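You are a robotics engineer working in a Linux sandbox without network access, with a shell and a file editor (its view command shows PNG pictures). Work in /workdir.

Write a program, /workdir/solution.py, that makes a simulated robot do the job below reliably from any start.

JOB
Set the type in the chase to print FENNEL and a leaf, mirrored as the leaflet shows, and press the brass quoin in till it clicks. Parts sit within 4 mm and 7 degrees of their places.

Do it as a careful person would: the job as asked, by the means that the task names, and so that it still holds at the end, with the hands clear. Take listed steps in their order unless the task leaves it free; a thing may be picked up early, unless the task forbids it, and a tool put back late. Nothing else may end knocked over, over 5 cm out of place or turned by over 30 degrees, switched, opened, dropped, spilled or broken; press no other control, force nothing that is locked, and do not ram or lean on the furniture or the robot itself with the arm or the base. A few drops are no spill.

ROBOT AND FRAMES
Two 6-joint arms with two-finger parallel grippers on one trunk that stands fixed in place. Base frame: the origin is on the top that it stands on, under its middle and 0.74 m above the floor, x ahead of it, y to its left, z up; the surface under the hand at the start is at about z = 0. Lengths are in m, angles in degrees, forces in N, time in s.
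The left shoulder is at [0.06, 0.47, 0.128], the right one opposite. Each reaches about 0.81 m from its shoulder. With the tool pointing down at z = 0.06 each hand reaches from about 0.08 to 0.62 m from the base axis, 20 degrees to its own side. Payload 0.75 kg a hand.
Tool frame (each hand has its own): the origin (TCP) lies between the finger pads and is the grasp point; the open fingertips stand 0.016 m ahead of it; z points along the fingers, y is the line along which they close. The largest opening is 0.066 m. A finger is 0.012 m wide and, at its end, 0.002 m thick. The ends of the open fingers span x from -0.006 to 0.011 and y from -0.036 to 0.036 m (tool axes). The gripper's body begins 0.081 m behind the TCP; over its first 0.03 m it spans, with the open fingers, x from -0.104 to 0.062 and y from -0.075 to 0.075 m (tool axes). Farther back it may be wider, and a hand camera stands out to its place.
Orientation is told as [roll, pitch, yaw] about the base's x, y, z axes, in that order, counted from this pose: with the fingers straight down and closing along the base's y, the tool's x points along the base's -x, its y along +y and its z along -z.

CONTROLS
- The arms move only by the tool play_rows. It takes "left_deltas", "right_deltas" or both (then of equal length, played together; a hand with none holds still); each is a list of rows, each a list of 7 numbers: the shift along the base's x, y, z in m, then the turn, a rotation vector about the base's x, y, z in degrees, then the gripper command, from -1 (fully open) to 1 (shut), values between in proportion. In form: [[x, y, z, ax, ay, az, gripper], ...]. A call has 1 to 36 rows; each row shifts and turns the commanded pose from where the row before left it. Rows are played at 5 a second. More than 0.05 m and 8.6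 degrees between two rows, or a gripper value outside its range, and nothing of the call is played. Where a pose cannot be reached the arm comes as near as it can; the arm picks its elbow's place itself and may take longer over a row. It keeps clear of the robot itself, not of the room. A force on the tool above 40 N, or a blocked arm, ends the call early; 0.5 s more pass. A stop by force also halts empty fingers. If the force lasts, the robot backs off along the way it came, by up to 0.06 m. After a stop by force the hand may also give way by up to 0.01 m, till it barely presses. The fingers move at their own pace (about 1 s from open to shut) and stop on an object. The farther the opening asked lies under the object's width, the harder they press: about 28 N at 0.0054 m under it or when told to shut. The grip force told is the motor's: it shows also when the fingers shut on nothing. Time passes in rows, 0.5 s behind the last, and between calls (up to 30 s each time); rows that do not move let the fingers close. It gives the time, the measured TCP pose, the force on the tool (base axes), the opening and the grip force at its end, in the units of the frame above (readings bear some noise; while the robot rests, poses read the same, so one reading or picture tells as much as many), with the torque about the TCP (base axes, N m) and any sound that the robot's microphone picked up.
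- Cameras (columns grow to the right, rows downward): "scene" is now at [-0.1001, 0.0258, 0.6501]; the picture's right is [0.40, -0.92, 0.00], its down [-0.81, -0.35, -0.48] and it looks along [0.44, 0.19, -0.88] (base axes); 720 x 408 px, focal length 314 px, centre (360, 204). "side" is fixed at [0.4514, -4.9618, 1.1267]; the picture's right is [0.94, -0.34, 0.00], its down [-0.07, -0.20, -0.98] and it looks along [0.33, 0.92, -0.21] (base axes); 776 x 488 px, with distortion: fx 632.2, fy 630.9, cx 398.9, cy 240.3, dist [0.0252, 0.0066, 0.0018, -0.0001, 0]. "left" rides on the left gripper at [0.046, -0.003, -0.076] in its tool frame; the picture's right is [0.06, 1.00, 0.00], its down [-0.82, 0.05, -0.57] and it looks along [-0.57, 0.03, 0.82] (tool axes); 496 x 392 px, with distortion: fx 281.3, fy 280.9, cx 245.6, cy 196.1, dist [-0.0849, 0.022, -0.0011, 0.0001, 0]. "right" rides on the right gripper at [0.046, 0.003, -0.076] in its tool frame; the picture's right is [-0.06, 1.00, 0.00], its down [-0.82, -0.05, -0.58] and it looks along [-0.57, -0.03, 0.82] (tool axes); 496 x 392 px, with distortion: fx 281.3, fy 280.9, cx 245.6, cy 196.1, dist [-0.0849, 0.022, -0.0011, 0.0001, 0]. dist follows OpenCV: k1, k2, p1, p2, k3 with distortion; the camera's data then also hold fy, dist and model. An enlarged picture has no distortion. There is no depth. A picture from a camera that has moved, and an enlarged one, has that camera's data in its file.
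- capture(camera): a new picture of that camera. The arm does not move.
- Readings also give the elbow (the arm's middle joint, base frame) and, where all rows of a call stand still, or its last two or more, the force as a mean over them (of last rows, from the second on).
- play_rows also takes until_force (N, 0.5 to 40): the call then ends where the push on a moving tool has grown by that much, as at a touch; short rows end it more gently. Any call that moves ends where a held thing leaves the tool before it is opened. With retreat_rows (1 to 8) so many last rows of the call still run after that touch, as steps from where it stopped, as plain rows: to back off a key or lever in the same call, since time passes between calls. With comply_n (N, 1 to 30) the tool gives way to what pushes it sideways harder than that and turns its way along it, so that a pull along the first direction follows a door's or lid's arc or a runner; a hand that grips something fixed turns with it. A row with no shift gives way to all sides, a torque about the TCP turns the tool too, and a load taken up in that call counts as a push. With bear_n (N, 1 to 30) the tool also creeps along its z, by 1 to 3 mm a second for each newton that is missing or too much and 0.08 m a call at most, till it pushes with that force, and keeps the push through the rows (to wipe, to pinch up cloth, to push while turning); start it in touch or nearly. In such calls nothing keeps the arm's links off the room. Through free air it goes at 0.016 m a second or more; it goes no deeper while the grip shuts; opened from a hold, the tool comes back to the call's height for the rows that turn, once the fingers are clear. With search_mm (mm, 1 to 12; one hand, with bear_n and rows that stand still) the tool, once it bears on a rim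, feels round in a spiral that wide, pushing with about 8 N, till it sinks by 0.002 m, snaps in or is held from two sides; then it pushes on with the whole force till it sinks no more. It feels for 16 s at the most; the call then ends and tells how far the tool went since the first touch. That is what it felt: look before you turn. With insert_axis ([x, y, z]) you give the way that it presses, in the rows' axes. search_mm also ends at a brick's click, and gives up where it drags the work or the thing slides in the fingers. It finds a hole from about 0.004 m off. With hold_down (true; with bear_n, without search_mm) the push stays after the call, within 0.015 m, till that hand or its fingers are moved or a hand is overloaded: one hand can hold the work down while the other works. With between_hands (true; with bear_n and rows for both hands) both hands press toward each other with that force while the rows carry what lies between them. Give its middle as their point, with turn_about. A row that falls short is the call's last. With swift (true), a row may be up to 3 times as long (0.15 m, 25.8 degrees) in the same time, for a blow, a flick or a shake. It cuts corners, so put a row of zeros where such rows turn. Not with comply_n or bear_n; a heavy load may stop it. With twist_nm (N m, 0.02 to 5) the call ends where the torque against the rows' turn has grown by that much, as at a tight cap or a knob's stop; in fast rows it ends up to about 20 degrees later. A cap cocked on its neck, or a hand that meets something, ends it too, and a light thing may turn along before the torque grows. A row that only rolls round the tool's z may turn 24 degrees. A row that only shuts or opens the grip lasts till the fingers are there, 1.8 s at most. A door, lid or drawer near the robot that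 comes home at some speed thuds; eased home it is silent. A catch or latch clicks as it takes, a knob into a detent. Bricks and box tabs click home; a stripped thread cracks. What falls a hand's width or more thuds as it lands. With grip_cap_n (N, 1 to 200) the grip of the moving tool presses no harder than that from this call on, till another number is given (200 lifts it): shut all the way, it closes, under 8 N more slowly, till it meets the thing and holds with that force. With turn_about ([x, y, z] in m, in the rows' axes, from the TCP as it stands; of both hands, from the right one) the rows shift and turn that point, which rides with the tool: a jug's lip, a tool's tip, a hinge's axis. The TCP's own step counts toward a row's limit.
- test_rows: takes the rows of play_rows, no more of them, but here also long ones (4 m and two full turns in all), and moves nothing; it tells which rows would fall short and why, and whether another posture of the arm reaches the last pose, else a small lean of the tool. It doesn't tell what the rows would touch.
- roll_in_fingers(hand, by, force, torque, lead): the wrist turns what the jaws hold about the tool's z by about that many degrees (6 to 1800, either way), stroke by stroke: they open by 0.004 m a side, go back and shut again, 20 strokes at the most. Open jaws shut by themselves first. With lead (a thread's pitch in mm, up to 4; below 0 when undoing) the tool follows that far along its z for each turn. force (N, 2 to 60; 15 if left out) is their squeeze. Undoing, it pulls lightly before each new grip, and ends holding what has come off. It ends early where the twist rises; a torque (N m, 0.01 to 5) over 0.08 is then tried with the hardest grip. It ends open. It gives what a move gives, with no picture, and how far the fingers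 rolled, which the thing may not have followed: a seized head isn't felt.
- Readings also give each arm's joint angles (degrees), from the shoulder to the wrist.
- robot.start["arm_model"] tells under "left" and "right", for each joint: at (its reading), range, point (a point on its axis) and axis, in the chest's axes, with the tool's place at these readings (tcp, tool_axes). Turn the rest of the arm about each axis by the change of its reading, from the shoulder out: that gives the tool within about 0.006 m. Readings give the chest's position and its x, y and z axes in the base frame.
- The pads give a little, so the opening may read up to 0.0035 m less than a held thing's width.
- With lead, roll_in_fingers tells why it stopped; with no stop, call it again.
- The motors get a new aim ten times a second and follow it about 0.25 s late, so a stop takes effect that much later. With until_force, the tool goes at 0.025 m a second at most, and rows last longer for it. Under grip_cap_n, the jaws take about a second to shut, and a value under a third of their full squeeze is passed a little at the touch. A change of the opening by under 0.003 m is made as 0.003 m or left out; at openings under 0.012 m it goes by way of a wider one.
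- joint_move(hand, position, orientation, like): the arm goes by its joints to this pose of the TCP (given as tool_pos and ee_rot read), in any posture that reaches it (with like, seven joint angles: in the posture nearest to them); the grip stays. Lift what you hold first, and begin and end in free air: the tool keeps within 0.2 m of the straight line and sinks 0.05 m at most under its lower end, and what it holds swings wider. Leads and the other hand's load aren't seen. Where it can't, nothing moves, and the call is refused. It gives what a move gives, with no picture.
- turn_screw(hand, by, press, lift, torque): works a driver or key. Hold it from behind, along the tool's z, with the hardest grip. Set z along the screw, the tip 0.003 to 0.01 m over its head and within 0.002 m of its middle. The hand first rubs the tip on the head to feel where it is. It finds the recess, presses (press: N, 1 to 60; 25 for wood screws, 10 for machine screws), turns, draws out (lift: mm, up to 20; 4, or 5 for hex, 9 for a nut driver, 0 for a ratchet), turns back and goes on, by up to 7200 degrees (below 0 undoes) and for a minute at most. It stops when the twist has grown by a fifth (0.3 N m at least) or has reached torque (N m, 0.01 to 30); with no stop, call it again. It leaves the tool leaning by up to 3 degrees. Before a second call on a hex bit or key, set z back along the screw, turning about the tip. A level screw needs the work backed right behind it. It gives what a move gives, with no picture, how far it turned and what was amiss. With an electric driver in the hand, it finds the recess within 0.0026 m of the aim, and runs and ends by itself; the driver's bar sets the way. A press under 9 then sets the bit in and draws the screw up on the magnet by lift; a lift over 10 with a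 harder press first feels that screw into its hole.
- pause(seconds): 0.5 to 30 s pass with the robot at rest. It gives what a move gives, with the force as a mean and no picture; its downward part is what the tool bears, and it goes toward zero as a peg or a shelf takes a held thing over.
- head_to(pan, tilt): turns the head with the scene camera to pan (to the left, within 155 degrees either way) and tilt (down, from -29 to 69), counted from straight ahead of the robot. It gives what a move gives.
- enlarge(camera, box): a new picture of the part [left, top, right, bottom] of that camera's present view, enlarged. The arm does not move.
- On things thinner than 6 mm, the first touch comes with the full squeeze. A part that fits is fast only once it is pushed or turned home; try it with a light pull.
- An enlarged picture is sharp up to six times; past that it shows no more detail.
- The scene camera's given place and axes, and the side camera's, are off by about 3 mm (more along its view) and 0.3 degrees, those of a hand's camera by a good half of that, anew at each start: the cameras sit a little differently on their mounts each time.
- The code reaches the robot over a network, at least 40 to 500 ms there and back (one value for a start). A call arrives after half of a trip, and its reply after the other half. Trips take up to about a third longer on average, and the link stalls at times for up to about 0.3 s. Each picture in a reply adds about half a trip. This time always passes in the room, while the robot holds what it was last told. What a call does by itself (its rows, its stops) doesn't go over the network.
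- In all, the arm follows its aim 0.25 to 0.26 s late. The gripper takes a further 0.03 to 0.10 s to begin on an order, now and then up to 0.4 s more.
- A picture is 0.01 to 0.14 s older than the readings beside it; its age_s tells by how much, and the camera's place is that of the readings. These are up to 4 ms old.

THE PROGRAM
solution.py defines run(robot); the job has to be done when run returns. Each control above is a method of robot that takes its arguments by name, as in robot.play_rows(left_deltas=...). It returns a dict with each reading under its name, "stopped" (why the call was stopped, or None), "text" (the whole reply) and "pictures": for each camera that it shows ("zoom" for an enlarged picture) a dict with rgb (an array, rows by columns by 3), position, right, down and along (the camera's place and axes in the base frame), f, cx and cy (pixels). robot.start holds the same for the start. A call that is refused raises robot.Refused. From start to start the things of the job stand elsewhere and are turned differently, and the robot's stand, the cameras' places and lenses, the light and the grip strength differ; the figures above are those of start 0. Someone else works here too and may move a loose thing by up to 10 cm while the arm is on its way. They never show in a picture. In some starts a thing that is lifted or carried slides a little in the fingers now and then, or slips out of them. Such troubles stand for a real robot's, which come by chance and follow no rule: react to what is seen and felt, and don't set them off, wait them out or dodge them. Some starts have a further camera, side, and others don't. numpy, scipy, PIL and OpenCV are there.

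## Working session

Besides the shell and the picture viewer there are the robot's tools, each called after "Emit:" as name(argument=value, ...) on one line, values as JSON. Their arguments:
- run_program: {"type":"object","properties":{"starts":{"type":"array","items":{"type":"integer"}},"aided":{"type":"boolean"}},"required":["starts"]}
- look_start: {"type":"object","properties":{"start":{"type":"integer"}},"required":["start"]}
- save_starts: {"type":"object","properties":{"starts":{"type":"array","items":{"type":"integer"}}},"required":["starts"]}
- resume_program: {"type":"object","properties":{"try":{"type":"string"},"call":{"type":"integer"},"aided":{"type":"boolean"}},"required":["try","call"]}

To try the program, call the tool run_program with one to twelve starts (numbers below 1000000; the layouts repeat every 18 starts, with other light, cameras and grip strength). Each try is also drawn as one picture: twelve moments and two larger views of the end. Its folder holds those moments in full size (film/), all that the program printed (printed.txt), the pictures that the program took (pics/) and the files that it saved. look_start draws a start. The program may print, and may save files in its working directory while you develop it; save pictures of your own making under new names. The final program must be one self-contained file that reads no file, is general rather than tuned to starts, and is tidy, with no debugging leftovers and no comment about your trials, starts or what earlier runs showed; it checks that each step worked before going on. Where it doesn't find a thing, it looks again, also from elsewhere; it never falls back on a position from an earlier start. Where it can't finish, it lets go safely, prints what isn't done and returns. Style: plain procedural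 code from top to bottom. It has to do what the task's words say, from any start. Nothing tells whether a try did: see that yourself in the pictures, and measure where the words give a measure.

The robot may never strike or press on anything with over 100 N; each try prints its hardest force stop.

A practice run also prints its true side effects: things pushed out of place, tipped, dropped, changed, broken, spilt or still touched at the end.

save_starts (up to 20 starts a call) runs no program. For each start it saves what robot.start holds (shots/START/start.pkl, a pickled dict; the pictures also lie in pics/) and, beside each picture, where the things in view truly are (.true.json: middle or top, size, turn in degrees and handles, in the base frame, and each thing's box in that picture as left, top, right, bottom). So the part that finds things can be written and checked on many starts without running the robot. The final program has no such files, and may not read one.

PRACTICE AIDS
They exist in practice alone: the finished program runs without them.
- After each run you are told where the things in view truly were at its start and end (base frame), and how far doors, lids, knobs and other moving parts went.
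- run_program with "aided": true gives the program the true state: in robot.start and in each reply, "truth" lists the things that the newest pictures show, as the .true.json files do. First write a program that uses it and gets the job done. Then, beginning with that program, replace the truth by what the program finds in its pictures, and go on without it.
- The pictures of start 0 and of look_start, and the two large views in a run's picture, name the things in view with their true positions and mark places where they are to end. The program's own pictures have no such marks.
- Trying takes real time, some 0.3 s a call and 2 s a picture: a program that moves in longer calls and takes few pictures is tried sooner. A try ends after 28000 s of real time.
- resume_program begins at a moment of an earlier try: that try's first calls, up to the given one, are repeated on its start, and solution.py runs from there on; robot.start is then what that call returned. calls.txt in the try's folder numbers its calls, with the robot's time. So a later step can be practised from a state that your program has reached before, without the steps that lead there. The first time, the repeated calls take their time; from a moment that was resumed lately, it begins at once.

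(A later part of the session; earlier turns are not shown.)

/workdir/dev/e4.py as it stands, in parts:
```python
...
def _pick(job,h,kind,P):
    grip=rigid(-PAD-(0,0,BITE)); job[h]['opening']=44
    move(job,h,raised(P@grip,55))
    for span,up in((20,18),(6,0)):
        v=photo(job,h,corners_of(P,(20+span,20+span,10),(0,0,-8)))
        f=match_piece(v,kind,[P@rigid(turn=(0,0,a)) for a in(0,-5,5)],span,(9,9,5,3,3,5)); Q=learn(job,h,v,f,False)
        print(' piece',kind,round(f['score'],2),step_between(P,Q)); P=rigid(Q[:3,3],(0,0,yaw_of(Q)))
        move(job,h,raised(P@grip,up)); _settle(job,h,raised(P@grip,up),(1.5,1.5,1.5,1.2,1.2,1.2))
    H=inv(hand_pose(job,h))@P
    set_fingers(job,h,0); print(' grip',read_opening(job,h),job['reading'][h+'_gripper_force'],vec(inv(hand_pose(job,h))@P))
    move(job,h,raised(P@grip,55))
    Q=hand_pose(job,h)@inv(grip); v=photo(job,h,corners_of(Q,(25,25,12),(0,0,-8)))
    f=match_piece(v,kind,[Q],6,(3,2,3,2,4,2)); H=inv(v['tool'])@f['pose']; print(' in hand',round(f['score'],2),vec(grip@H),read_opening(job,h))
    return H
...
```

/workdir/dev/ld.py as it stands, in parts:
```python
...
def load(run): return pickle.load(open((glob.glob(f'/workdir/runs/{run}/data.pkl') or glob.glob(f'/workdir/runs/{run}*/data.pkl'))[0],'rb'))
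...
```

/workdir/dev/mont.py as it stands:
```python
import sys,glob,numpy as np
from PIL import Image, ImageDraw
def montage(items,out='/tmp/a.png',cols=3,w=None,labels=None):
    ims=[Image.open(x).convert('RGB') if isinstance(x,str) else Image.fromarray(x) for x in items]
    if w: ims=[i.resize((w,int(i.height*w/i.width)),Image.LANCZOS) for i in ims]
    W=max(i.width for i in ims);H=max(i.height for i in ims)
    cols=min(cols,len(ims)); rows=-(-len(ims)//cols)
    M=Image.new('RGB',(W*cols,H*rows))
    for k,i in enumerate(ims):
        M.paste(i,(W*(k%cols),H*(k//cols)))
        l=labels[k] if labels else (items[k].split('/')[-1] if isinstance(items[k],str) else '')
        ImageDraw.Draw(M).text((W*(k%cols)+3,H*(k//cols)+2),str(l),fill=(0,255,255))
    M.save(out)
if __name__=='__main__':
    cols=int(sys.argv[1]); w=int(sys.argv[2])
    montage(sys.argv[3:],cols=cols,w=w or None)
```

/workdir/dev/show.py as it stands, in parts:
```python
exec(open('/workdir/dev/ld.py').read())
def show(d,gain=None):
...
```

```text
truly, at the end (base frame, m): leaf ornament block middle [0.226, 0.207, 0.023], turned -90.0 degrees; letter l block middle [0.226, 0.181, 0.023], turned -90.0 degrees; letter e block middle [0.225, 0.161, 0.023], turned -90.0 degrees; letter n block middle [0.225, 0.136, 0.023], turned -90.0 degrees; letter n block middle [0.225, 0.108, 0.023], turned 90.0 degrees; letter e block middle [0.225, 0.083, 0.023], turned -90.0 degrees; letter f block middle [0.225, 0.062, 0.023], turned -90.0 degrees; brass quoin middle [0.225, 0.236, 0.021], turned 91.0 degrees; letter t block middle [0.32, 0.22, 0.012], turned -90.0 degrees; yard calathea middle [0.623, -0.455, 0.095], turned -111.0 degrees; type chase middle [0.225, 0.15, 0.011], turned -90.0 degrees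; letter h block middle [0.32, 0.08, 0.012], turned -90.0 degrees
 None snap
  [334] press 15 [(array([ 0.9,  3.2, 15.4,  1.3,  2. , -4.1]), [1.5, -2.6, 18.8]), (array([ 0.5,  3.1, 14.6,  1.3,  1.9, -4.3]), [0.4, -2.9, 18.8])]
  [335] sight_chase 0.83 [ 0.8 -2.3  1.1 -0.5  0.1  0.1]
  [335] check_seat quoin v102 0.78 [-86.9   0.   11.4  -1.3  -3.6   0.2] want -86.5
The line is set and the quoin has clicked.
......................................................................................................................................................
......................................................................................................................................................
......................................................................................................................................................
......................................................................................................................................................
......................................................................................................................................................
......................................................................................................................................................
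......................................................................................................................................................
......................................................................................................................................................
......................................................................................................................................................
......................................................................................................................................................
......................................................................................................................................................
......................................................................................................................................................
......................................................................................................................................................
......................................................................................................................................................
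calls 336 views 103 cpu 53 clock [505.6]

start 110: the program ran to its end; ended at 557 s after 366 calls; force stops 0; side effects: none; picture: runs/020_start110/film.png
truly, at the start (base frame, m): leaf ornament block middle [0.2, 0.437, 0.012], turned 141.0 degrees; letter l block middle [0.084, 0.06, 0.012], turned 63.0 degrees; letter e block middle [0.34, 0.015, 0.012], turned -107.0 degrees; letter n block middle [0.083, 0.287, 0.012], turned -96.0 degrees; letter n block middle [0.33, 0.248, 0.012], turned -154.0 degrees; letter e block middle [0.348, -0.098, 0.012], turned -53.0 degrees; letter f block middle [0.09, 0.121, 0.012], turned -154.0 degrees; brass quoin middle [0.111, -0.175, 0.01], turned 142.0 degrees; yard calathea middle [0.573, -0.505, 0.095], turned -111.0 degrees; leaflet middle [0.504, 0.235, 0.133], turned -84.0 degrees; yard fern middle [0.58, 0.7, 0.1], turned -178.0 degrees; letter t block middle [0.27, 0.17, 0.012], turned -90.0 degrees
truly, at the end (base frame, m): leaf ornament block middle [0.175, 0.157, 0.023], turned -90.0 degrees; letter l block middle [0.175, 0.131, 0.023], turned -90.0 degrees; letter e block middle [0.175, 0.033, 0.023], turned -90.0 degrees; letter n block middle [0.175, 0.086, 0.023], turned -90.0 degrees; letter n block middle [0.175, 0.058, 0.023], turned -90.0 degrees; letter e block middle [0.175, 0.111, 0.023], turned -90.0 degrees; letter f block middle [0.175, 0.012, 0.023], turned -90.0 degrees; brass quoin middle [0.175, 0.186, 0.021], turned -90.0 degrees; leaflet middle [0.504, 0.235, 0.133], turned -84.0 degrees; yard calathea middle [0.573, -0.505, 0.095], turned -111.0 degrees; letter t block middle [0.27, 0.17, 0.012], turned -90.0 degrees; yard fern middle [0.58, 0.7,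 0.1], turned -178.0 degrees; type chase middle [0.175, 0.1, 0.011], turned -90.0 degrees
2 None snap
  [364] press 22 [(array([ 3.2, -6.4, 15.9, -2.8,  0.2,  2.2]), [3.1, -0.5, 17.0]), (array([ 2.7, -7.1, 15. , -2.7,  0.2,  2.2]), [0.3, 4.3, 27.9])]
  [365] sight_chase 0.83 [ 0.7 -1.5  1.4 -0.4 -0.1  0.1]
  [365] check_seat quoin v114 0.77 [-86.8  -0.5  11.2  -0.8   0.1  -0.5] want -86.5
The line is set and the quoin has clicked.
......................................................................................................................................................
......................................................................................................................................................
......................................................................................................................................................
......................................................................................................................................................
......................................................................................................................................................
......................................................................................................................................................
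......................................................................................................................................................
......................................................................................................................................................
......................................................................................................................................................
......................................................................................................................................................
......................................................................................................................................................
......................................................................................................................................................
......................................................................................................................................................
......................................................................................................................................................
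calls 366 views 115 cpu 61 clock [556.8]

start 111: the program did not end by itself; ended at 25393 s after 16751 calls; force stops 0; side effects: yd sort is still touched; picture: runs/020_start111/film.png
truly, at the start (base frame, m): leaf ornament block middle [0.116, 0.077, 0.012], turned -58.0 degrees; letter l block middle [0.148, -0.029, 0.012], turned 27.0 degrees; letter e block middle [0.197, -0.207, 0.012], turned -68.0 degrees; letter n block middle [0.104, 0.151, 0.012], turned -83.0 degrees; letter n block middle [0.336, 0.341, 0.012], turned 2.0 degrees; letter e block middle [0.1, 0.018, 0.012], turned -179.0 degrees; letter f block middle [0.282, 0.276, 0.012], turned -101.0 degrees; brass quoin middle [0.283, -0.125, 0.01], turned -51.0 degrees; yard calathea middle [0.673, -0.505, 0.095], turned -111.0 degrees; letter t block middle [0.37, 0.17, 0.012], turned -90.0 degrees; type chase middle [0.275, 0.1, 0.011], turned -90.0 degrees; leaflet middle [0.595, 0.181, 0.133], turned -103.0 degrees; letter h block middle [0.37, 0.03, 0.012], turned -90.0 degrees
truly, at the end (base frame, m): leaf ornament block middle [0.116, 0.077, 0.012], turned -58.0 degrees; letter l block middle [0.148, -0.029, 0.012], turned 27.0 degrees; letter e block middle [0.275, 0.033, 0.023], turned -90.0 degrees; letter n block middle [0.275, 0.087, 0.023], turned -91.0 degrees; letter n block middle [0.275, 0.059, 0.023], turned 90.0 degrees; letter e block middle [0.174, 0.046, 0.066], turned -88.0 degrees; letter f block middle [0.276, 0.012, 0.023], turned -90.0 degrees; brass quoin middle [0.283, -0.125, 0.01], turned -51.0 degrees; type chase middle [0.275, 0.1, 0.011], turned -90.0 degrees; letter h block middle [0.37, 0.03, 0.012], turned -90.0 degrees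; letter t block middle [0.37, 0.17, 0.012], turned -90.0 degrees; yard calathea middle [0.673, -0.505, 0.095], turned -111.0 degrees; leaflet middle [0.595, 0.181, 0.133], turned -103.0 degrees
.6] off 1
  [16655] look_in_hand left v4072 0.89 [ -5.3   0.1  -7.1   0.2   0.2 -90.1]
  [16655] pick E 
  [16658] look_in_hand left v4073 0.86 [ -5.3   0.1  -7.2   0.2   0.3 -90.1]
   v4074 ident E 0.83 1.00 [176.3  35.9  20.2  -0.1  -0.2 -89.9] off 1
  [16664] put_down left [176.  36.  20.   0.   0. -90.]
  [16665] plan_grip E left q1 lean 0 at [176.  36. -90.]
   v4075 ident E 0.73 1.00 [176.7  36.3  19.6  -0.   -0.1 -89.9] off 0
   v4076 ident E 0.83 1.00 [175.8  35.2  20.    0.2   0.2 -89.9] off 1
  [16673] look_in_hand left v4077 0.85 [ -3.6   0.1  -5.8   0.1  -0.  -89.5]
  [16673] pick E 
  [16676] look_in_hand left v4078 0.81 [ -3.6   0.1  -5.8  -0.1  -0.1 -89.7]
   v4079 ident E 0.81 1.00 [175.7  33.9  19.1  -0.   -0.1 -90.1] off 1
  [16682] put_down left [176.  34.  19.  -0.  -0. -90.]
  [16683] plan_grip E left q1 lean 0 at [176.  34. -90.]
   v4080 ident E 0.74 1.00 [175.7  33.9  19.6   0.   -0.  -89.9] off 0
   v4081 ident E 0.83 1.00 [175.   33.2  20.    0.1   0.2 -89.8] off 1
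  [16691] look_in_hand left v4082 0.88 [ -5.2   0.1  -5.5  -0.4   0.7 -89.9]
  [16691] pick E 
  [16694] look_in_hand left v4083 0.84 [ -5.2   0.1  -5.6  -0.4   0.7 -89.9]
   v4084 ident E 0.81 1.00 [173.7  36.3  20.3   0.2   0.2 -89.7] off 1
  [16700] put_down left [174.  36.  20.   0.   0. -90.]
  [16701] plan_grip E left q1 lean 0 at [174.  36. -90.]
   v4085 ident E 0.72 1.00 [174.   36.4  19.8  -0.1  -0.  -89.7] off 0
   v4086 ident E 0.83 1.00 [173.4  35.8  19.9   0.2   0.3 -89.7] off 1
  [16710] look_in_hand left v4087 0.91 [ -4.3   0.1  -4.2  -0.3   0.1 -89.9]
  [16710] pick E 
  [16713] look_in_hand left v4088 0.81 [ -4.2   0.1  -4.4   0.   -0.  -89.9]
   v4089 ident E 0.80 1.00 [175.2  39.3  20.   -0.   -0.2 -89.9] off 2
  [16719] put_down left [175.  39.  20.   0.   0. -90.]
  [16720] plan_grip E left q1 lean 0 at [175.  39. -90.]
   v4090 ident E 0.74 1.00 [175.4  39.2  20.1  -0.4  -0.3 -90. ] off 0
   v4091 ident E 0.83 1.00 [174.7  38.6  19.9   0.2   0.3 -90. ] off 1
  [16730] look_in_hand left v4092 0.90 [ -5.6   0.1  -5.9  -0.4   0.6 -89.9]
  [16730] pick E 
  [16733] look_in_hand left v4093 0.85 [ -5.6   0.1  -5.9  -0.7   0.8 -89.9]
   v4094 ident E 0.79 1.00 [176.1  33.9  19.8   0.2   0.1 -90.2] off 1
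  [16741] put_down left [176.  34.  20.  -0.  -0. -90.]
  [16742] plan_grip E left q1 lean 0 at [176.  34. -90.]
   v4095 ident E 0.74 1.00 [176.   34.   20.1  -0.1  -0.1 -90.3] off 0
   v4096 ident E 0.83 1.00 [175.1  33.3  19.8   0.2   0.3 -90.2] off 1

start 112: the program ran to its end; ended at 577 s after 367 calls; force stops 0; side effects: none; picture: runs/020_start112/film.png
truly, at the start (base frame, m): leaf ornament block middle [0.066, 0.143, 0.012], turned 42.0 degrees; letter l block middle [0.083, 0.053, 0.012], turned 18.0 degrees; letter e block middle [0.273, 0.08, 0.012], turned 108.0 degrees; letter n block middle [0.208, 0.265, 0.012], turned 83.0 degrees; letter n block middle [0.271, 0.217, 0.012], turned 23.0 degrees; letter e block middle [0.18, -0.275, 0.012], turned -75.0 degrees; letter f block middle [0.154, 0.262, 0.012], turned 57.0 degrees; brass quoin middle [0.035, -0.096, 0.01], turned 37.0 degrees; yard calathea middle [0.573, -0.505, 0.095], turned -111.0 degrees; yard fern middle [0.58, 0.7, 0.1], turned -178.0 degrees; letter t block middle [0.27, 0.17, 0.012], turned -90.0 degrees; leaflet middle [0.514, 0.141, 0.133], turned -106.0 degrees
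truly, at the end (base frame, m): leaf ornament block middle [0.175, 0.157, 0.023], turned -90.0 degrees; letter l block middle [0.175, 0.131, 0.023], turned -90.0 degrees; letter e block middle [0.175, 0.111, 0.023], turned -90.0 degrees; letter n block middle [0.175, 0.058, 0.023], turned -90.0 degrees; letter n block middle [0.175, 0.086, 0.023], turned 90.0 degrees; letter e block middle [0.175, 0.033, 0.023], turned -90.0 degrees; letter f block middle [0.175, 0.012, 0.023], turned -90.0 degrees; brass quoin middle [0.175, 0.186, 0.021], turned 91.0 degrees; yard calathea middle [0.573, -0.505, 0.095], turned -111.0 degrees; letter t block middle [0.27, 0.17, 0.012], turned -90.0 degrees; yard fern middle [0.58, 0.7, 0.1], turned -178.0 degrees; leaflet middle [0.514, 0.141, 0.133], turned -106.0 degrees; type chase middle [0.175, 0.1, 0.011], turned -90.0 degrees
2 None snap
  [365] press 15 [(array([ 3.7, -3.9, 16. , -2.1, -0.7,  0.5]), [0.9, 2.4, 23.1]), (array([ 3.7, -3.9, 16. , -2. , -0.8,  0.5]), [-0.7, 1.6, 17.3])]
  [366] sight_chase 0.80 [-2.1 -2.6  1.5 -0.8  0.1  0.3]
  [366] check_seat quoin v112 0.67 [-86.8  -0.4  11.3  -1.7   0.4   0.5] want -86.5
The line is set and the quoin has clicked.
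......................................................................................................................................................
......................................................................................................................................................
......................................................................................................................................................
......................................................................................................................................................
......................................................................................................................................................
......................................................................................................................................................
......................................................................................................................................................
......................................................................................................................................................
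......................................................................................................................................................
......................................................................................................................................................
......................................................................................................................................................
......................................................................................................................................................
......................................................................................................................................................
......................................................................................................................................................
calls 367 views 113 cpu 61 clock [577.3]
```

```bash
cd /workdir && du -sh runs/020_start111; df -h /workdir | tail -1; grep -n 'plan_grip\|put_down\|Trouble\|survey' runs/020_start111/printed.txt | head -24 | cut -c1-160; grep -n 'ident' runs/020_start111/printed.txt | head -22 | cut -c1-120; ls runs/020_start111 | head
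```

```text
855M	runs/020_start111
/dev/vda        252G  9.1G   73G  12% /
17:  [50] survey [ -0.7  -0.4   0.5   3.6   0.3   0.7  -0.9  -0.4   0.2   3.    1.1  -0.7 270.7  96.3 -89.9] missing []
18:  [52] plan_grip F left q0 lean 0 at [ 278.  269. -101.]
29:  [76] plan_grip E right q0 lean 0 at [ 193. -205.  -67.]
36:  [94] put_down right [173.  38.  20.   0.   0. -45.]
37:  [96] plan_grip E left q0 lean 0 at [173.  38. -45.]
40:Trouble: the E does not lie where it did.
49:  [110] plan_grip E left q0 lean 0 at [184. 101. -46.]
60:  [137] plan_grip N left q2 lean 0 at [333. 335.   2.]
71:  [163] plan_grip N left q2 lean 0 at [ 98. 145.  97.]
82:  [189] plan_grip E left q2 lean 15 at [  92.   12. -180.]
89:  [209] put_down left [177.  35.  21.   0.   0. -45.]
90:  [210] plan_grip E left q1 lean 0 at [177.  35. -45.]
97:  [228] put_down left [176.  36.  20.   0.   0. -90.]
98:  [229] plan_grip E left q1 lean 0 at [176.  36. -90.]
105:  [248] put_down left [175.  34.  19.  -0.  -0. -90.]
106:  [249] plan_grip E left q1 lean 0 at [175.  34. -90.]
113:  [270] put_down left [175.  36.  20.   0.   0. -89.]
114:  [271] plan_grip E left q1 lean 0 at [175.  36. -89.]
121:  [290] put_down left [174.  37.  20.   0.   0. -90.]
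122:  [291] plan_grip E left q1 lean 0 at [174.  37. -90.]
129:  [311] put_down left [178.  34.  20.   0.   0. -90.]
130:  [312] plan_grip E left q1 lean 0 at [178.  34. -90.]
137:  [331] put_down left [176.  35.  20.   0.   0. -89.]
138:  [332] plan_grip E left q1 lean 0 at [176.  35. -89.]
1:   v7 ident E 0.86 1.00 [  91.2   11.6   19.9   -2.2   -0.5 -179.8] off 17
2:   v8 ident H 0.83 1.00 [361.8  21.7  19.    0.5   0.4 -90.3] off 6
3:   v9 ident quoin 0.43 1.00 [497.   17.   19.1   4.4  -1.  167. ] off 6
4:   v10 ident quoin 0.88 1.00 [ 274.4 -135.8   16.1    0.8    0.6  128.7] off 21
5:   v11 ident leaf 0.91 0.89 [109.7  69.9  21.    0.1  -0.6 -57.9] off 21
6:   v12 ident L 0.96 0.37 [139.8 -35.5  20.6   0.2   0.2  26.9] off 19
7:   v14 ident quoin 0.21 1.00 [519.3 115.2  21.    0.8  -0.9  77.7] off 13
8:   v15 ident N 0.85 1.00 [ 98.2 145.2  20.3  -0.4  -0.4  97. ] off 19
9:   v16 ident T 0.91 1.00 [363.2 161.6  20.2   0.6   0.2 -90.5] off 12
10:   v17 ident quoin 0.31 0.91 [527.5 156.7  19.9   0.3  -0.9  69.1] off 28
11:   v19 ident F 0.91 1.00 [ 277.3  269.    20.7   -0.7    1.1 -101.3] off 15
12:   v21 ident N 0.89 1.00 [332.8 335.4  20.2   1.    0.2   1.6] off 8
13:   v25 ident E 0.92 1.00 [ 209.6 -216.2   15.6   -0.1   -3.1  -67.5] off 9
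14:   v28 ident L 0.80 1.00 [143.3 -32.1  20.5  -0.8  -0.7  27.7] off 9
15:   v29 ident quoin 0.23 1.00 [494.5  30.1  19.7  -0.3   0.8  99.4] off 15
16:   v30 ident quoin 0.18 1.00 [465.3   3.3  19.4  -0.4  -0.7  79.5] off 23
19:   v31 ident F 0.85 1.00 [ 278.1  271.5   17.6    0.5    0.3 -100.2] off 2
20:   v32 ident F 0.84 1.00 [ 278.2  270.9   19.     0.3   -0.1 -100.5] off 0
30:   v36 ident E 0.96 1.00 [ 193.6 -207.4   19.3   -0.8    0.2  -67.8] off 3
31:   v37 ident E 0.99 1.00 [ 194.  -207.    19.9   -0.3    0.2  -67.7] off 0
35:   v40 ident E 0.94 1.00 [172.4  37.6  20.2  -0.5   0.2 -44.7] off 0
38:   v41 ident quoin 0.09 1.00 [173.2  62.7  20.3  -0.3   0.    0.2] off 25
calls.txt
film
film.png
pics
printed.txt
solution.py
```

```bash
cd /workdir && for s in 101 102 103 104 105 106 107 108 109 110 112; do echo "== $s"; grep 'Trouble\|!!\|Traceback\|Error\|look_again\|Not set\|While' runs/020_start$s/printed.txt | cut -c1-150; grep -c put_down runs/020_start$s/printed.txt; done
```

```text
== 101
Trouble: the left hand does not get to its place.
   !! 353 stopped in row 4 (left hand): the held thing left the tool; the commanded pose is now the measured one None
Trouble: the quoin slipped out of the left hand.
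  [381] look_again quoin 
   !! 409 None snap
4
== 102
Trouble: the F does not lie where it did.
  [58] look_again F 
   !! 332 None snap
3
== 103
   !! 267 stopped in row 4 (right hand): the held thing left the tool; the commanded pose is now the measured one None
Trouble: the quoin slipped out of the right hand.
  [270] look_again quoin 
Trouble: the quoin did not go onto its pin.
   !! 322 None snap
3
== 104
Trouble: the quoin does not lie where it did.
   !! 363 None snap
4
== 105
Trouble: the N does not lie where it did.
  [168] look_again N 
   !! 346 None snap
3
== 106
   !! 384 None snap
5
== 107
Trouble: the E does not lie where it did.
  [95] look_again E 
   !! 355 None snap
3
== 108
   !! 393 None snap
6
== 109
Trouble: the L does not lie where it did.
  [237] look_again L 
   !! 332 None snap
3
== 110
Trouble: the F does not lie where it did.
  [83] look_again F 
   !! 362 None snap
3
== 112
Trouble: the quoin did not go onto its pin.
Trouble: the piece has shifted in the fingers.
   !! 362 None snap
4
```

```bash
cd /workdir && rm -rf runs/020_start111/pics; cat dev/ld.py; for s in 101 103 112; do echo "== $s"; awk '/plan_grip quoin/{f=1} f' runs/020_start$s/printed.txt | grep -v '^\.\.\.\|ident' | cut -c1-170 | head -32; done; grep -B6 'does not get' runs/020_start101/printed.txt | cut -c1-170
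```

```text
import pickle,sys,glob,time,json; sys.path.insert(0,'/workdir/dev')
from mont import montage
for f in sorted(glob.glob('/workdir/src/[a-y]_*.py')): exec(compile(open(f).read(),f,'exec'))
np.set_printoptions(precision=2,suppress=True,linewidth=200)
def rawview(pic,r,h,dt=(0,0,0)):
    E=np.eye(4);E[:3,:3]=Rotation.from_euler('xyz',r[h+'_ee_rot'],degrees=True).as_matrix();E[:3,3]=np.array(r[h+'_tool_pos'])*1000
    T=np.eye(4); T[:3,:3]=Rotation.from_matrix(np.array([pic['right'],pic['down'],pic['along']]).T).as_matrix(); T[:3,3]=np.array(pic['position'])*1000+E[:3,:3]@dt
    v=make_view(pic,T,E,r[h+'_opening']*1000); v['rgb']=und(pic); return v
def und(p):
    if 'dist' not in p: return p['rgb']
    return cv2.undistort(p['rgb'],np.array([[p['f'],0,p['cx']],[0,p['fy'],p['cy']],[0,0,1]]),np.array(p['dist'],float))
def draw(v,pose,model,im=None,gain=1):
    if im is None:
        im=np.clip(v['rgb']*float(gain),0,255).astype(np.uint8); im[v['clear']==0,2]=90
    m=model(eye_in(v,pose)); q,n,t,vis=find_edges(v,pose,m,max(1.5,.4*pixels_per_mm(v,pose))); u=project(v,pose,m[:,:3])
    for a,b,w,s in zip(u,q,t,vis):
        if s: cv2.circle(im,tuple(np.round(a*4).astype(int).tolist()),4,(0,255,0) if w>.5 and norm(a-b)<1.2 else (255,0,0),-1,shift=2)
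    return im
def rectify(v,pose,x0,x1,y0,y1,res,z=0,img=None):
    X,Y=np.meshgrid(np.arange(x0,x1,res),np.arange(y1,y0,-res)); u=project(v,pose,np.dstack([X,Y,X*0+z]))
    return sample(v['rgb'] if img is None else img,u)
def tpose(t,z): return rigid((t['centre'][0]*1000,t['centre'][1]*1000,z),(0,0,t['yaw']))
class _R: pass
def devjob(s=0):
    r=_R(); r.start=pickle.load(open(f'/workdir/shots/{s%18}/start.pkl','rb')); return start_job(r)
def load(run): return pickle.load(open((glob.glob(f'/workdir/runs/{run}/data.pkl') or glob.glob(f'/workdir/runs/{run}*/data.pkl'))[0],'rb'))
def getview(d):
    v=make_view(d['pic'],d['camera'],d['tool'],d['opening']); v['rgb']=und(d['pic']); return v
== 101
  [346] plan_grip quoin left q2 lean 0 at [158.  55.  78.]
   !! 353 stopped in row 4 (left hand): the held thing left the tool; the commanded pose is now the measured one None
  [353] pick ['quoin'] TROUBLE the quoin slipped out of the left hand
Trouble: the quoin slipped out of the left hand.
  [381] look_again quoin 
  [383] plan_grip quoin left q2 lean 0 at [153.  60.  82.]
  [393] look_in_hand left v118 0.88 [-4.6  0.2 -8.1 -0.1 -0.1  0.3]
  [393] pick quoin 
  [396] look_in_hand left v119 0.88 [-4.6  0.2 -8.2  0.1  0.1  0.4]
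  [396] sight_chase 0.73 [ 0.1 -1.8  0.2 -0.4  0.8  0.2]
  [399] push [-86.4  -0.2  11.    0.4  -0.8  -0.3] F [-1.8, 1.3, 7.2]
  [403] sight_chase 0.82 [ 0.4 -1.9  0.3 -0.4  0.7  0.1]
  [403] check_seat quoin v120 0.71 [-87.8  -0.4  14.3   0.7   2.2  -0.3] want -86.5
   !! 409 None snap
  [411] press 15 [(array([ 6.9,  0.2, 18.4, -0.7, -1.5,  0.8]), [5.6, -6.9, 16.6]), (array([ 6.4, -0.9, 17.7, -0.8, -1.6,  0.9]), [-0.4, -0.8, 21.1])]
  [412] sight_chase 0.85 [ 0.1 -1.8 -0.  -0.3  0.5  0.1]
  [412] check_seat quoin v121 0.72 [-87.4  -0.2  13.1   0.3   2.2  -0.1] want -86.5
The line is set and the quoin has clicked.
calls 413 views 122 cpu 63 clock [623.1]
== 103
  [260] plan_grip quoin right q0 lean 0 at [ 147. -289.  166.]
   !! 267 stopped in row 4 (right hand): the held thing left the tool; the commanded pose is now the measured one None
  [267] pick ['quoin'] TROUBLE the quoin slipped out of the right hand
Trouble: the quoin slipped out of the right hand.
  [270] look_again quoin 
  [271] plan_grip quoin right q0 lean 0 at [ 131. -279.  117.]
  [280] look_in_hand right v89 0.92 [-4.2 -0.2 -3.6  0.3  0.4  0.2]
  [280] pick quoin 
  [283] look_in_hand right v90 0.94 [-4.2 -0.2 -3.6  0.5  0.2  0.4]
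  [289] put_down right [129. -43.  19.   0.   0.   0.]
  [291] plan_grip quoin left q0 lean 0 at [129. -43.   0.]
  [299] look_in_hand left v94 0.83 [-0.6  0.3 -5.4  0.1  0.2 -0.4]
  [299] pick quoin 
  [302] look_in_hand left v95 0.77 [-0.2  0.4 -6.1  0.4  5.1 -0.2]
  [302] sight_chase 0.51 [-0.4 -3.1  1.1  0.1 -0.5 -0. ]
  [307] push [-88.    1.   15.4   0.4  -0.6  -0.2] F [-6.9, 14.1, 18.4]
Trouble: the quoin did not go onto its pin.
  [310] look_in_hand left v96 0.79 [ 0.1  0.3 -6.6  0.2  5.  -0.2]
  [310] sight_chase 0.54 [ 0.3 -2.2  1.1 -0.2 -0.5  0.3]
  [313] push [-87.2   0.4  12.1   0.3  -0.6  -0.2] F [-4.2, 9.2, 8.4]
  [317] sight_chase 0.75 [ 0.4 -1.7  1.4 -0.5 -0.6  0.3]
  [317] check_seat quoin v97 0.73 [-86.9  -0.   12.8   0.2  -2.2  -0.3] want -86.5
   !! 322 None snap
  [324] press 15 [(array([ 2.6,  2.7, 15.5, -0.2,  0.3,  1. ]), [0.7, -3.0, 13.0]), (array([ 2.6,  2.8, 14.7, -0.1,  0.1,  1. ]), [0.1, 0.0, 18.0])]
  [325] sight_chase 0.78 [ 0.4 -1.4  1.5 -0.7 -0.4  0.4]
  [325] check_seat quoin v98 0.73 [-87.6  -0.   14.3  -0.3   1.   -0.6] want -86.5
The line is set and the quoin has clicked.
calls 326 views 99 cpu 51 clock [631.3]
== 112
  [282] plan_grip quoin right q3 lean 15 at [ 25. -91.  36.]
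  [292] look_in_hand right v97 0.94 [ -5.3   0.1  -6.5 -12.3 -12.1  89.5]
  [292] pick quoin 
  [295] look_in_hand right v98 0.93 [ -5.3   0.1  -6.2 -11.8 -11.3  89.5]
  [301] put_down right [128. -70.  22.   0.   0.  45.]
  [303] plan_grip quoin left q0 lean 0 at [128. -70.  45.]
  [312] look_in_hand left v102 0.93 [-4.8  0.2 -6.8 -0.1 -0.1 -0.1]
  [312] pick quoin 
  [315] look_in_hand left v103 0.82 [-5.   0.4 -6.4 -0.  -0.7  0. ]
  [315] sight_chase 0.51 [-1.1 -2.9  1.9 -0.8 -0.1  0.3]
  [320] push [-83.2   0.6  15.8   0.9  -1.4  -0.1] F [-5.3, 13.3, 19.2]
Trouble: the quoin did not go onto its pin.
  [323] look_in_hand left v104 0.87 [-3.4  0.4 -5.7 -0.   9.9  0. ]
  [323] sight_chase 0.57 [-1.1 -2.5  1.9 -1.1 -0.1  0.3]
Trouble: the piece has shifted in the fingers.
  [326] look_in_hand left v105 0.93 [-3.4  0.3 -5.6 -0.2  8.3 -0.1]
  [332] put_down left [172. 290.  19.   0.   0.  45.]
  [333] plan_grip quoin left q0 lean 0 at [172. 290.  45.]
  [345] look_in_hand left v109 0.92 [-0.9  0.3 -8.7  0.  -0.1 -0.2]
  [345] pick quoin 
  [348] look_in_hand left v110 0.78 [-1.3  0.4 -8.  -0.3 -0.8 -0.3]
  [348] sight_chase 0.51 [-1.9 -3.5  2.2 -0.9 -0.1  0.3]
  [353] push [-86.1   0.5  12.5   0.3  -0.6  -0.2] F [-4.0, 13.4, 15.3]
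  [357] sight_chase 0.76 [-2.3 -2.8  1.6 -0.8 -0.   0.3]
  [357] check_seat quoin v111 0.77 [-87.   -0.4  13.8  -1.4  -2.    1.1] want -86.5
   !! 362 None snap
  [365] press 15 [(array([ 3.7, -3.9, 16. , -2.1, -0.7,  0.5]), [0.9, 2.4, 23.1]), (array([ 3.7, -3.9, 16. , -2. , -0.8,  0.5]), [-0.7, 1.6, 17.3])]
  [366] sight_chase 0.80 [-2.1 -2.6  1.5 -0.8  0.1  0.3]
  [366] check_seat quoin v112 0.67 [-86.8  -0.4  11.3  -1.7   0.4   0.5] want -86.5
The line is set and the quoin has clicked.
calls 367 views 113 cpu 61 clock [577.3]
  [180] push [14.9  0.6 11.8  0.3  0.2  0.1] F [-9.9, 20.3, 2.6]
  [184] sight_chase 0.85 [ 1.4 -1.1  1.  -0.3  0.5 -0. ]
  [184] check_seat N v59 0.87 [13.3  0.2 11.   0.3 -0.1  0.1] want 14.5
  [185] plan_grip E left q0 lean 0 at [ 58.  77. -24.]
   v60 ident E 0.65 1.00 [ 52.7  74.8  21.7   0.8  -0.4 -25.4] off 5
   v61 ident E 0.91 1.00 [ 52.1  75.1  21.9  -1.1   0.6 -26. ] off 1
  [199] pick ['E'] TROUBLE the left hand does not get to its place
Trouble: the left hand does not get to its place.
```

```bash
cd /workdir && cat > dev/s1.py <<'E'
exec(open('/workdir/dev/ld.py').read())
for run,hand in (('020_start101','left'),('020_start103','right'),('018_start23','right'),('018_start30','right')):
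    d=load(run); L=d['log']
    i=[k for k,l in enumerate(L) if 'left the tool' in str(l['out'].get('stopped'))][0]
    print(run)
    for l in L[i-2:i+1]:
        o=l['out']; print('  ',l['n'],l['call'],len(l['args'].get(hand+'_deltas',[])),o.get('clock'),o.get(hand+'_tool_pos'),o.get(hand+'_opening'),o.get(hand+'_gripper_force'),o.get('heard'))
    print('  ',np.array(L[i]['args'][hand+'_deltas'])[:,2]*1000)
    print('  ',L[i]['out']['text'][:200].replace('\n',' | '))
E
python3 dev/s1.py; python3 - <<'E'
exec(open('/workdir/dev/ld.py').read())
d=load('020_start101'); print([(i,v['n']) for i,v in enumerate(d['views']) if v['n']>345])
E
cat dev/show.py
```

```text
020_start101
   351 play_rows 2 519.2 [0.1537, 0.0492, 0.028] 0.0449 0.1 None
   352 play_rows 2 520.6 [0.1539, 0.0487, 0.0277] 0.0295 33.1 None
   353 play_rows 4 522.5 [0.1531, 0.0536, 0.0809] 0.0 23.8 None
   [34.11 23.13 15.97  0.  ]
   clock: 522.5 | left_tool_pos: [0.1531, 0.0536, 0.0809] | left_ee_rot: [-1.5, -0.5, -103.1] | left_wrist_force: [-1.8, 7.8, -2.6] | left_moment: [-0.35, -0.1, -0.01] | left_opening: 0.0 | left_gripper_force: 23.8 | 
020_start103
   265 play_rows 2 505.2 [0.1539, -0.2841, 0.0224] 0.0449 0.0 None
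   266 play_rows 2 507.0 [0.1538, -0.2843, 0.0219] 0.0297 31.3 None
   267 play_rows 4 509.1 [0.154, -0.286, 0.076] 0.0 22.8 None
   [24.82 23.03 15.92  0.  ]
   clock: 509.1 | left_tool_pos: [0.289, 0.4655, 0.2103] | left_ee_rot: [0.3, -0.5, 1.0] | left_wrist_force: [0.5, -0.2, 1.4] | left_moment: [-0.04, 0.23, -0.03] | left_opening: 0.0418 | left_gripper_force: 0.0 | left
018_start23
   299 play_rows 2 565.4 [0.3171, -0.1206, 0.0285] 0.0449 0.1 None
   300 play_rows 2 567.1 [0.3173, -0.1208, 0.0278] 0.0296 31.1 None
   301 play_rows 4 569.2 [0.3169, -0.12, 0.0805] 0.0 24.5 None
   [32.7  23.18 16.01  0.  ]
   clock: 569.2 | left_tool_pos: [0.2818, 0.4747, 0.2091] | left_ee_rot: [2.6, 1.8, -0.3] | left_wrist_force: [-1.4, -0.3, -1.1] | left_moment: [0.06, 0.15, -0.02] | left_opening: 0.0419 | left_gripper_force: 0.0 | le
018_start30
   287 play_rows 2 416.3 [0.4429, -0.041, 0.0272] 0.0438 0.1 None
   288 play_rows 2 417.5 [0.4443, -0.0398, 0.0273] 0.0294 33.1 None
   289 play_rows 4 419.5 [0.4397, -0.065, 0.0764] 0.0 17.9 None
   [31.88 19.66 13.58  0.  ]
   clock: 419.5 | left_tool_pos: [0.2898, 0.4646, 0.2076] | left_ee_rot: [0.2, -0.6, 2.5] | left_wrist_force: [-2.5, -0.3, -2.4] | left_moment: [0.05, -0.29, 0.01] | left_opening: 0.0418 | left_gripper_force: 0.1 | le
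[(92, 348), (93, 350), (94, 356), (95, 357), (96, 358), (97, 359), (98, 360), (99, 361), (100, 362), (101, 363), (102, 366), (103, 367), (104, 368), (105, 369), (106, 370), (107, 371), (108, 372), (109, 373), (110, 376), (111, 377), (112, 378), (113, 379), (114, 380), (115, 381), (116, 385), (117, 387), (118, 393), (119, 396), (120, 403), (121, 412)]
exec(open('/workdir/dev/ld.py').read())
def show(d,gain=None):
    v=getview(d); im=v['rgb'].copy()
    if gain is None: gain=max(1,110/im.mean())
    im=np.clip(im*float(gain),0,255).astype(np.uint8); fs=d['fits']
    fs=[f for i,f in enumerate(fs) if i==len(fs)-1 or norm(fs[i+1]['pose'][:3,3]-f['pose'][:3,3])>5 or abs(len(f['model'])-len(fs[i+1]['model']))>25]
    for i,f in enumerate(fs[-6:]):
        w=dict(v,clear=np.unpackbits(f['clear'])[:v['clear'].size].reshape(v['clear'].shape))
        draw(w,f['pose'],lambda e:f['model'],im); cv2.putText(im,'%.2f'%f['score'],(440,15+15*i),0,.45,(255,255,0))
    return im
if __name__=='__main__':
    D=load(sys.argv[1]); idx=[]
    for a in sys.argv[2].split(','):
        idx+=list(range(len(D['views'])))[slice(*[int(x) if x else None for x in a.split(':')])] if ':' in a else [int(a)]
    montage([show(D['views'][i]) for i in idx],cols=int(sys.argv[3]) if len(sys.argv)>3 else 4,labels=[f"{i} n{D['views'][i]['n']}" for i in idx],w=int(sys.argv[4]) if len(sys.argv)>4 else None)
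```

```bash
cd /workdir && python3 dev/show.py 020_start101 93,94,102,110,114,115 3 420
```

```text
(no output)
```

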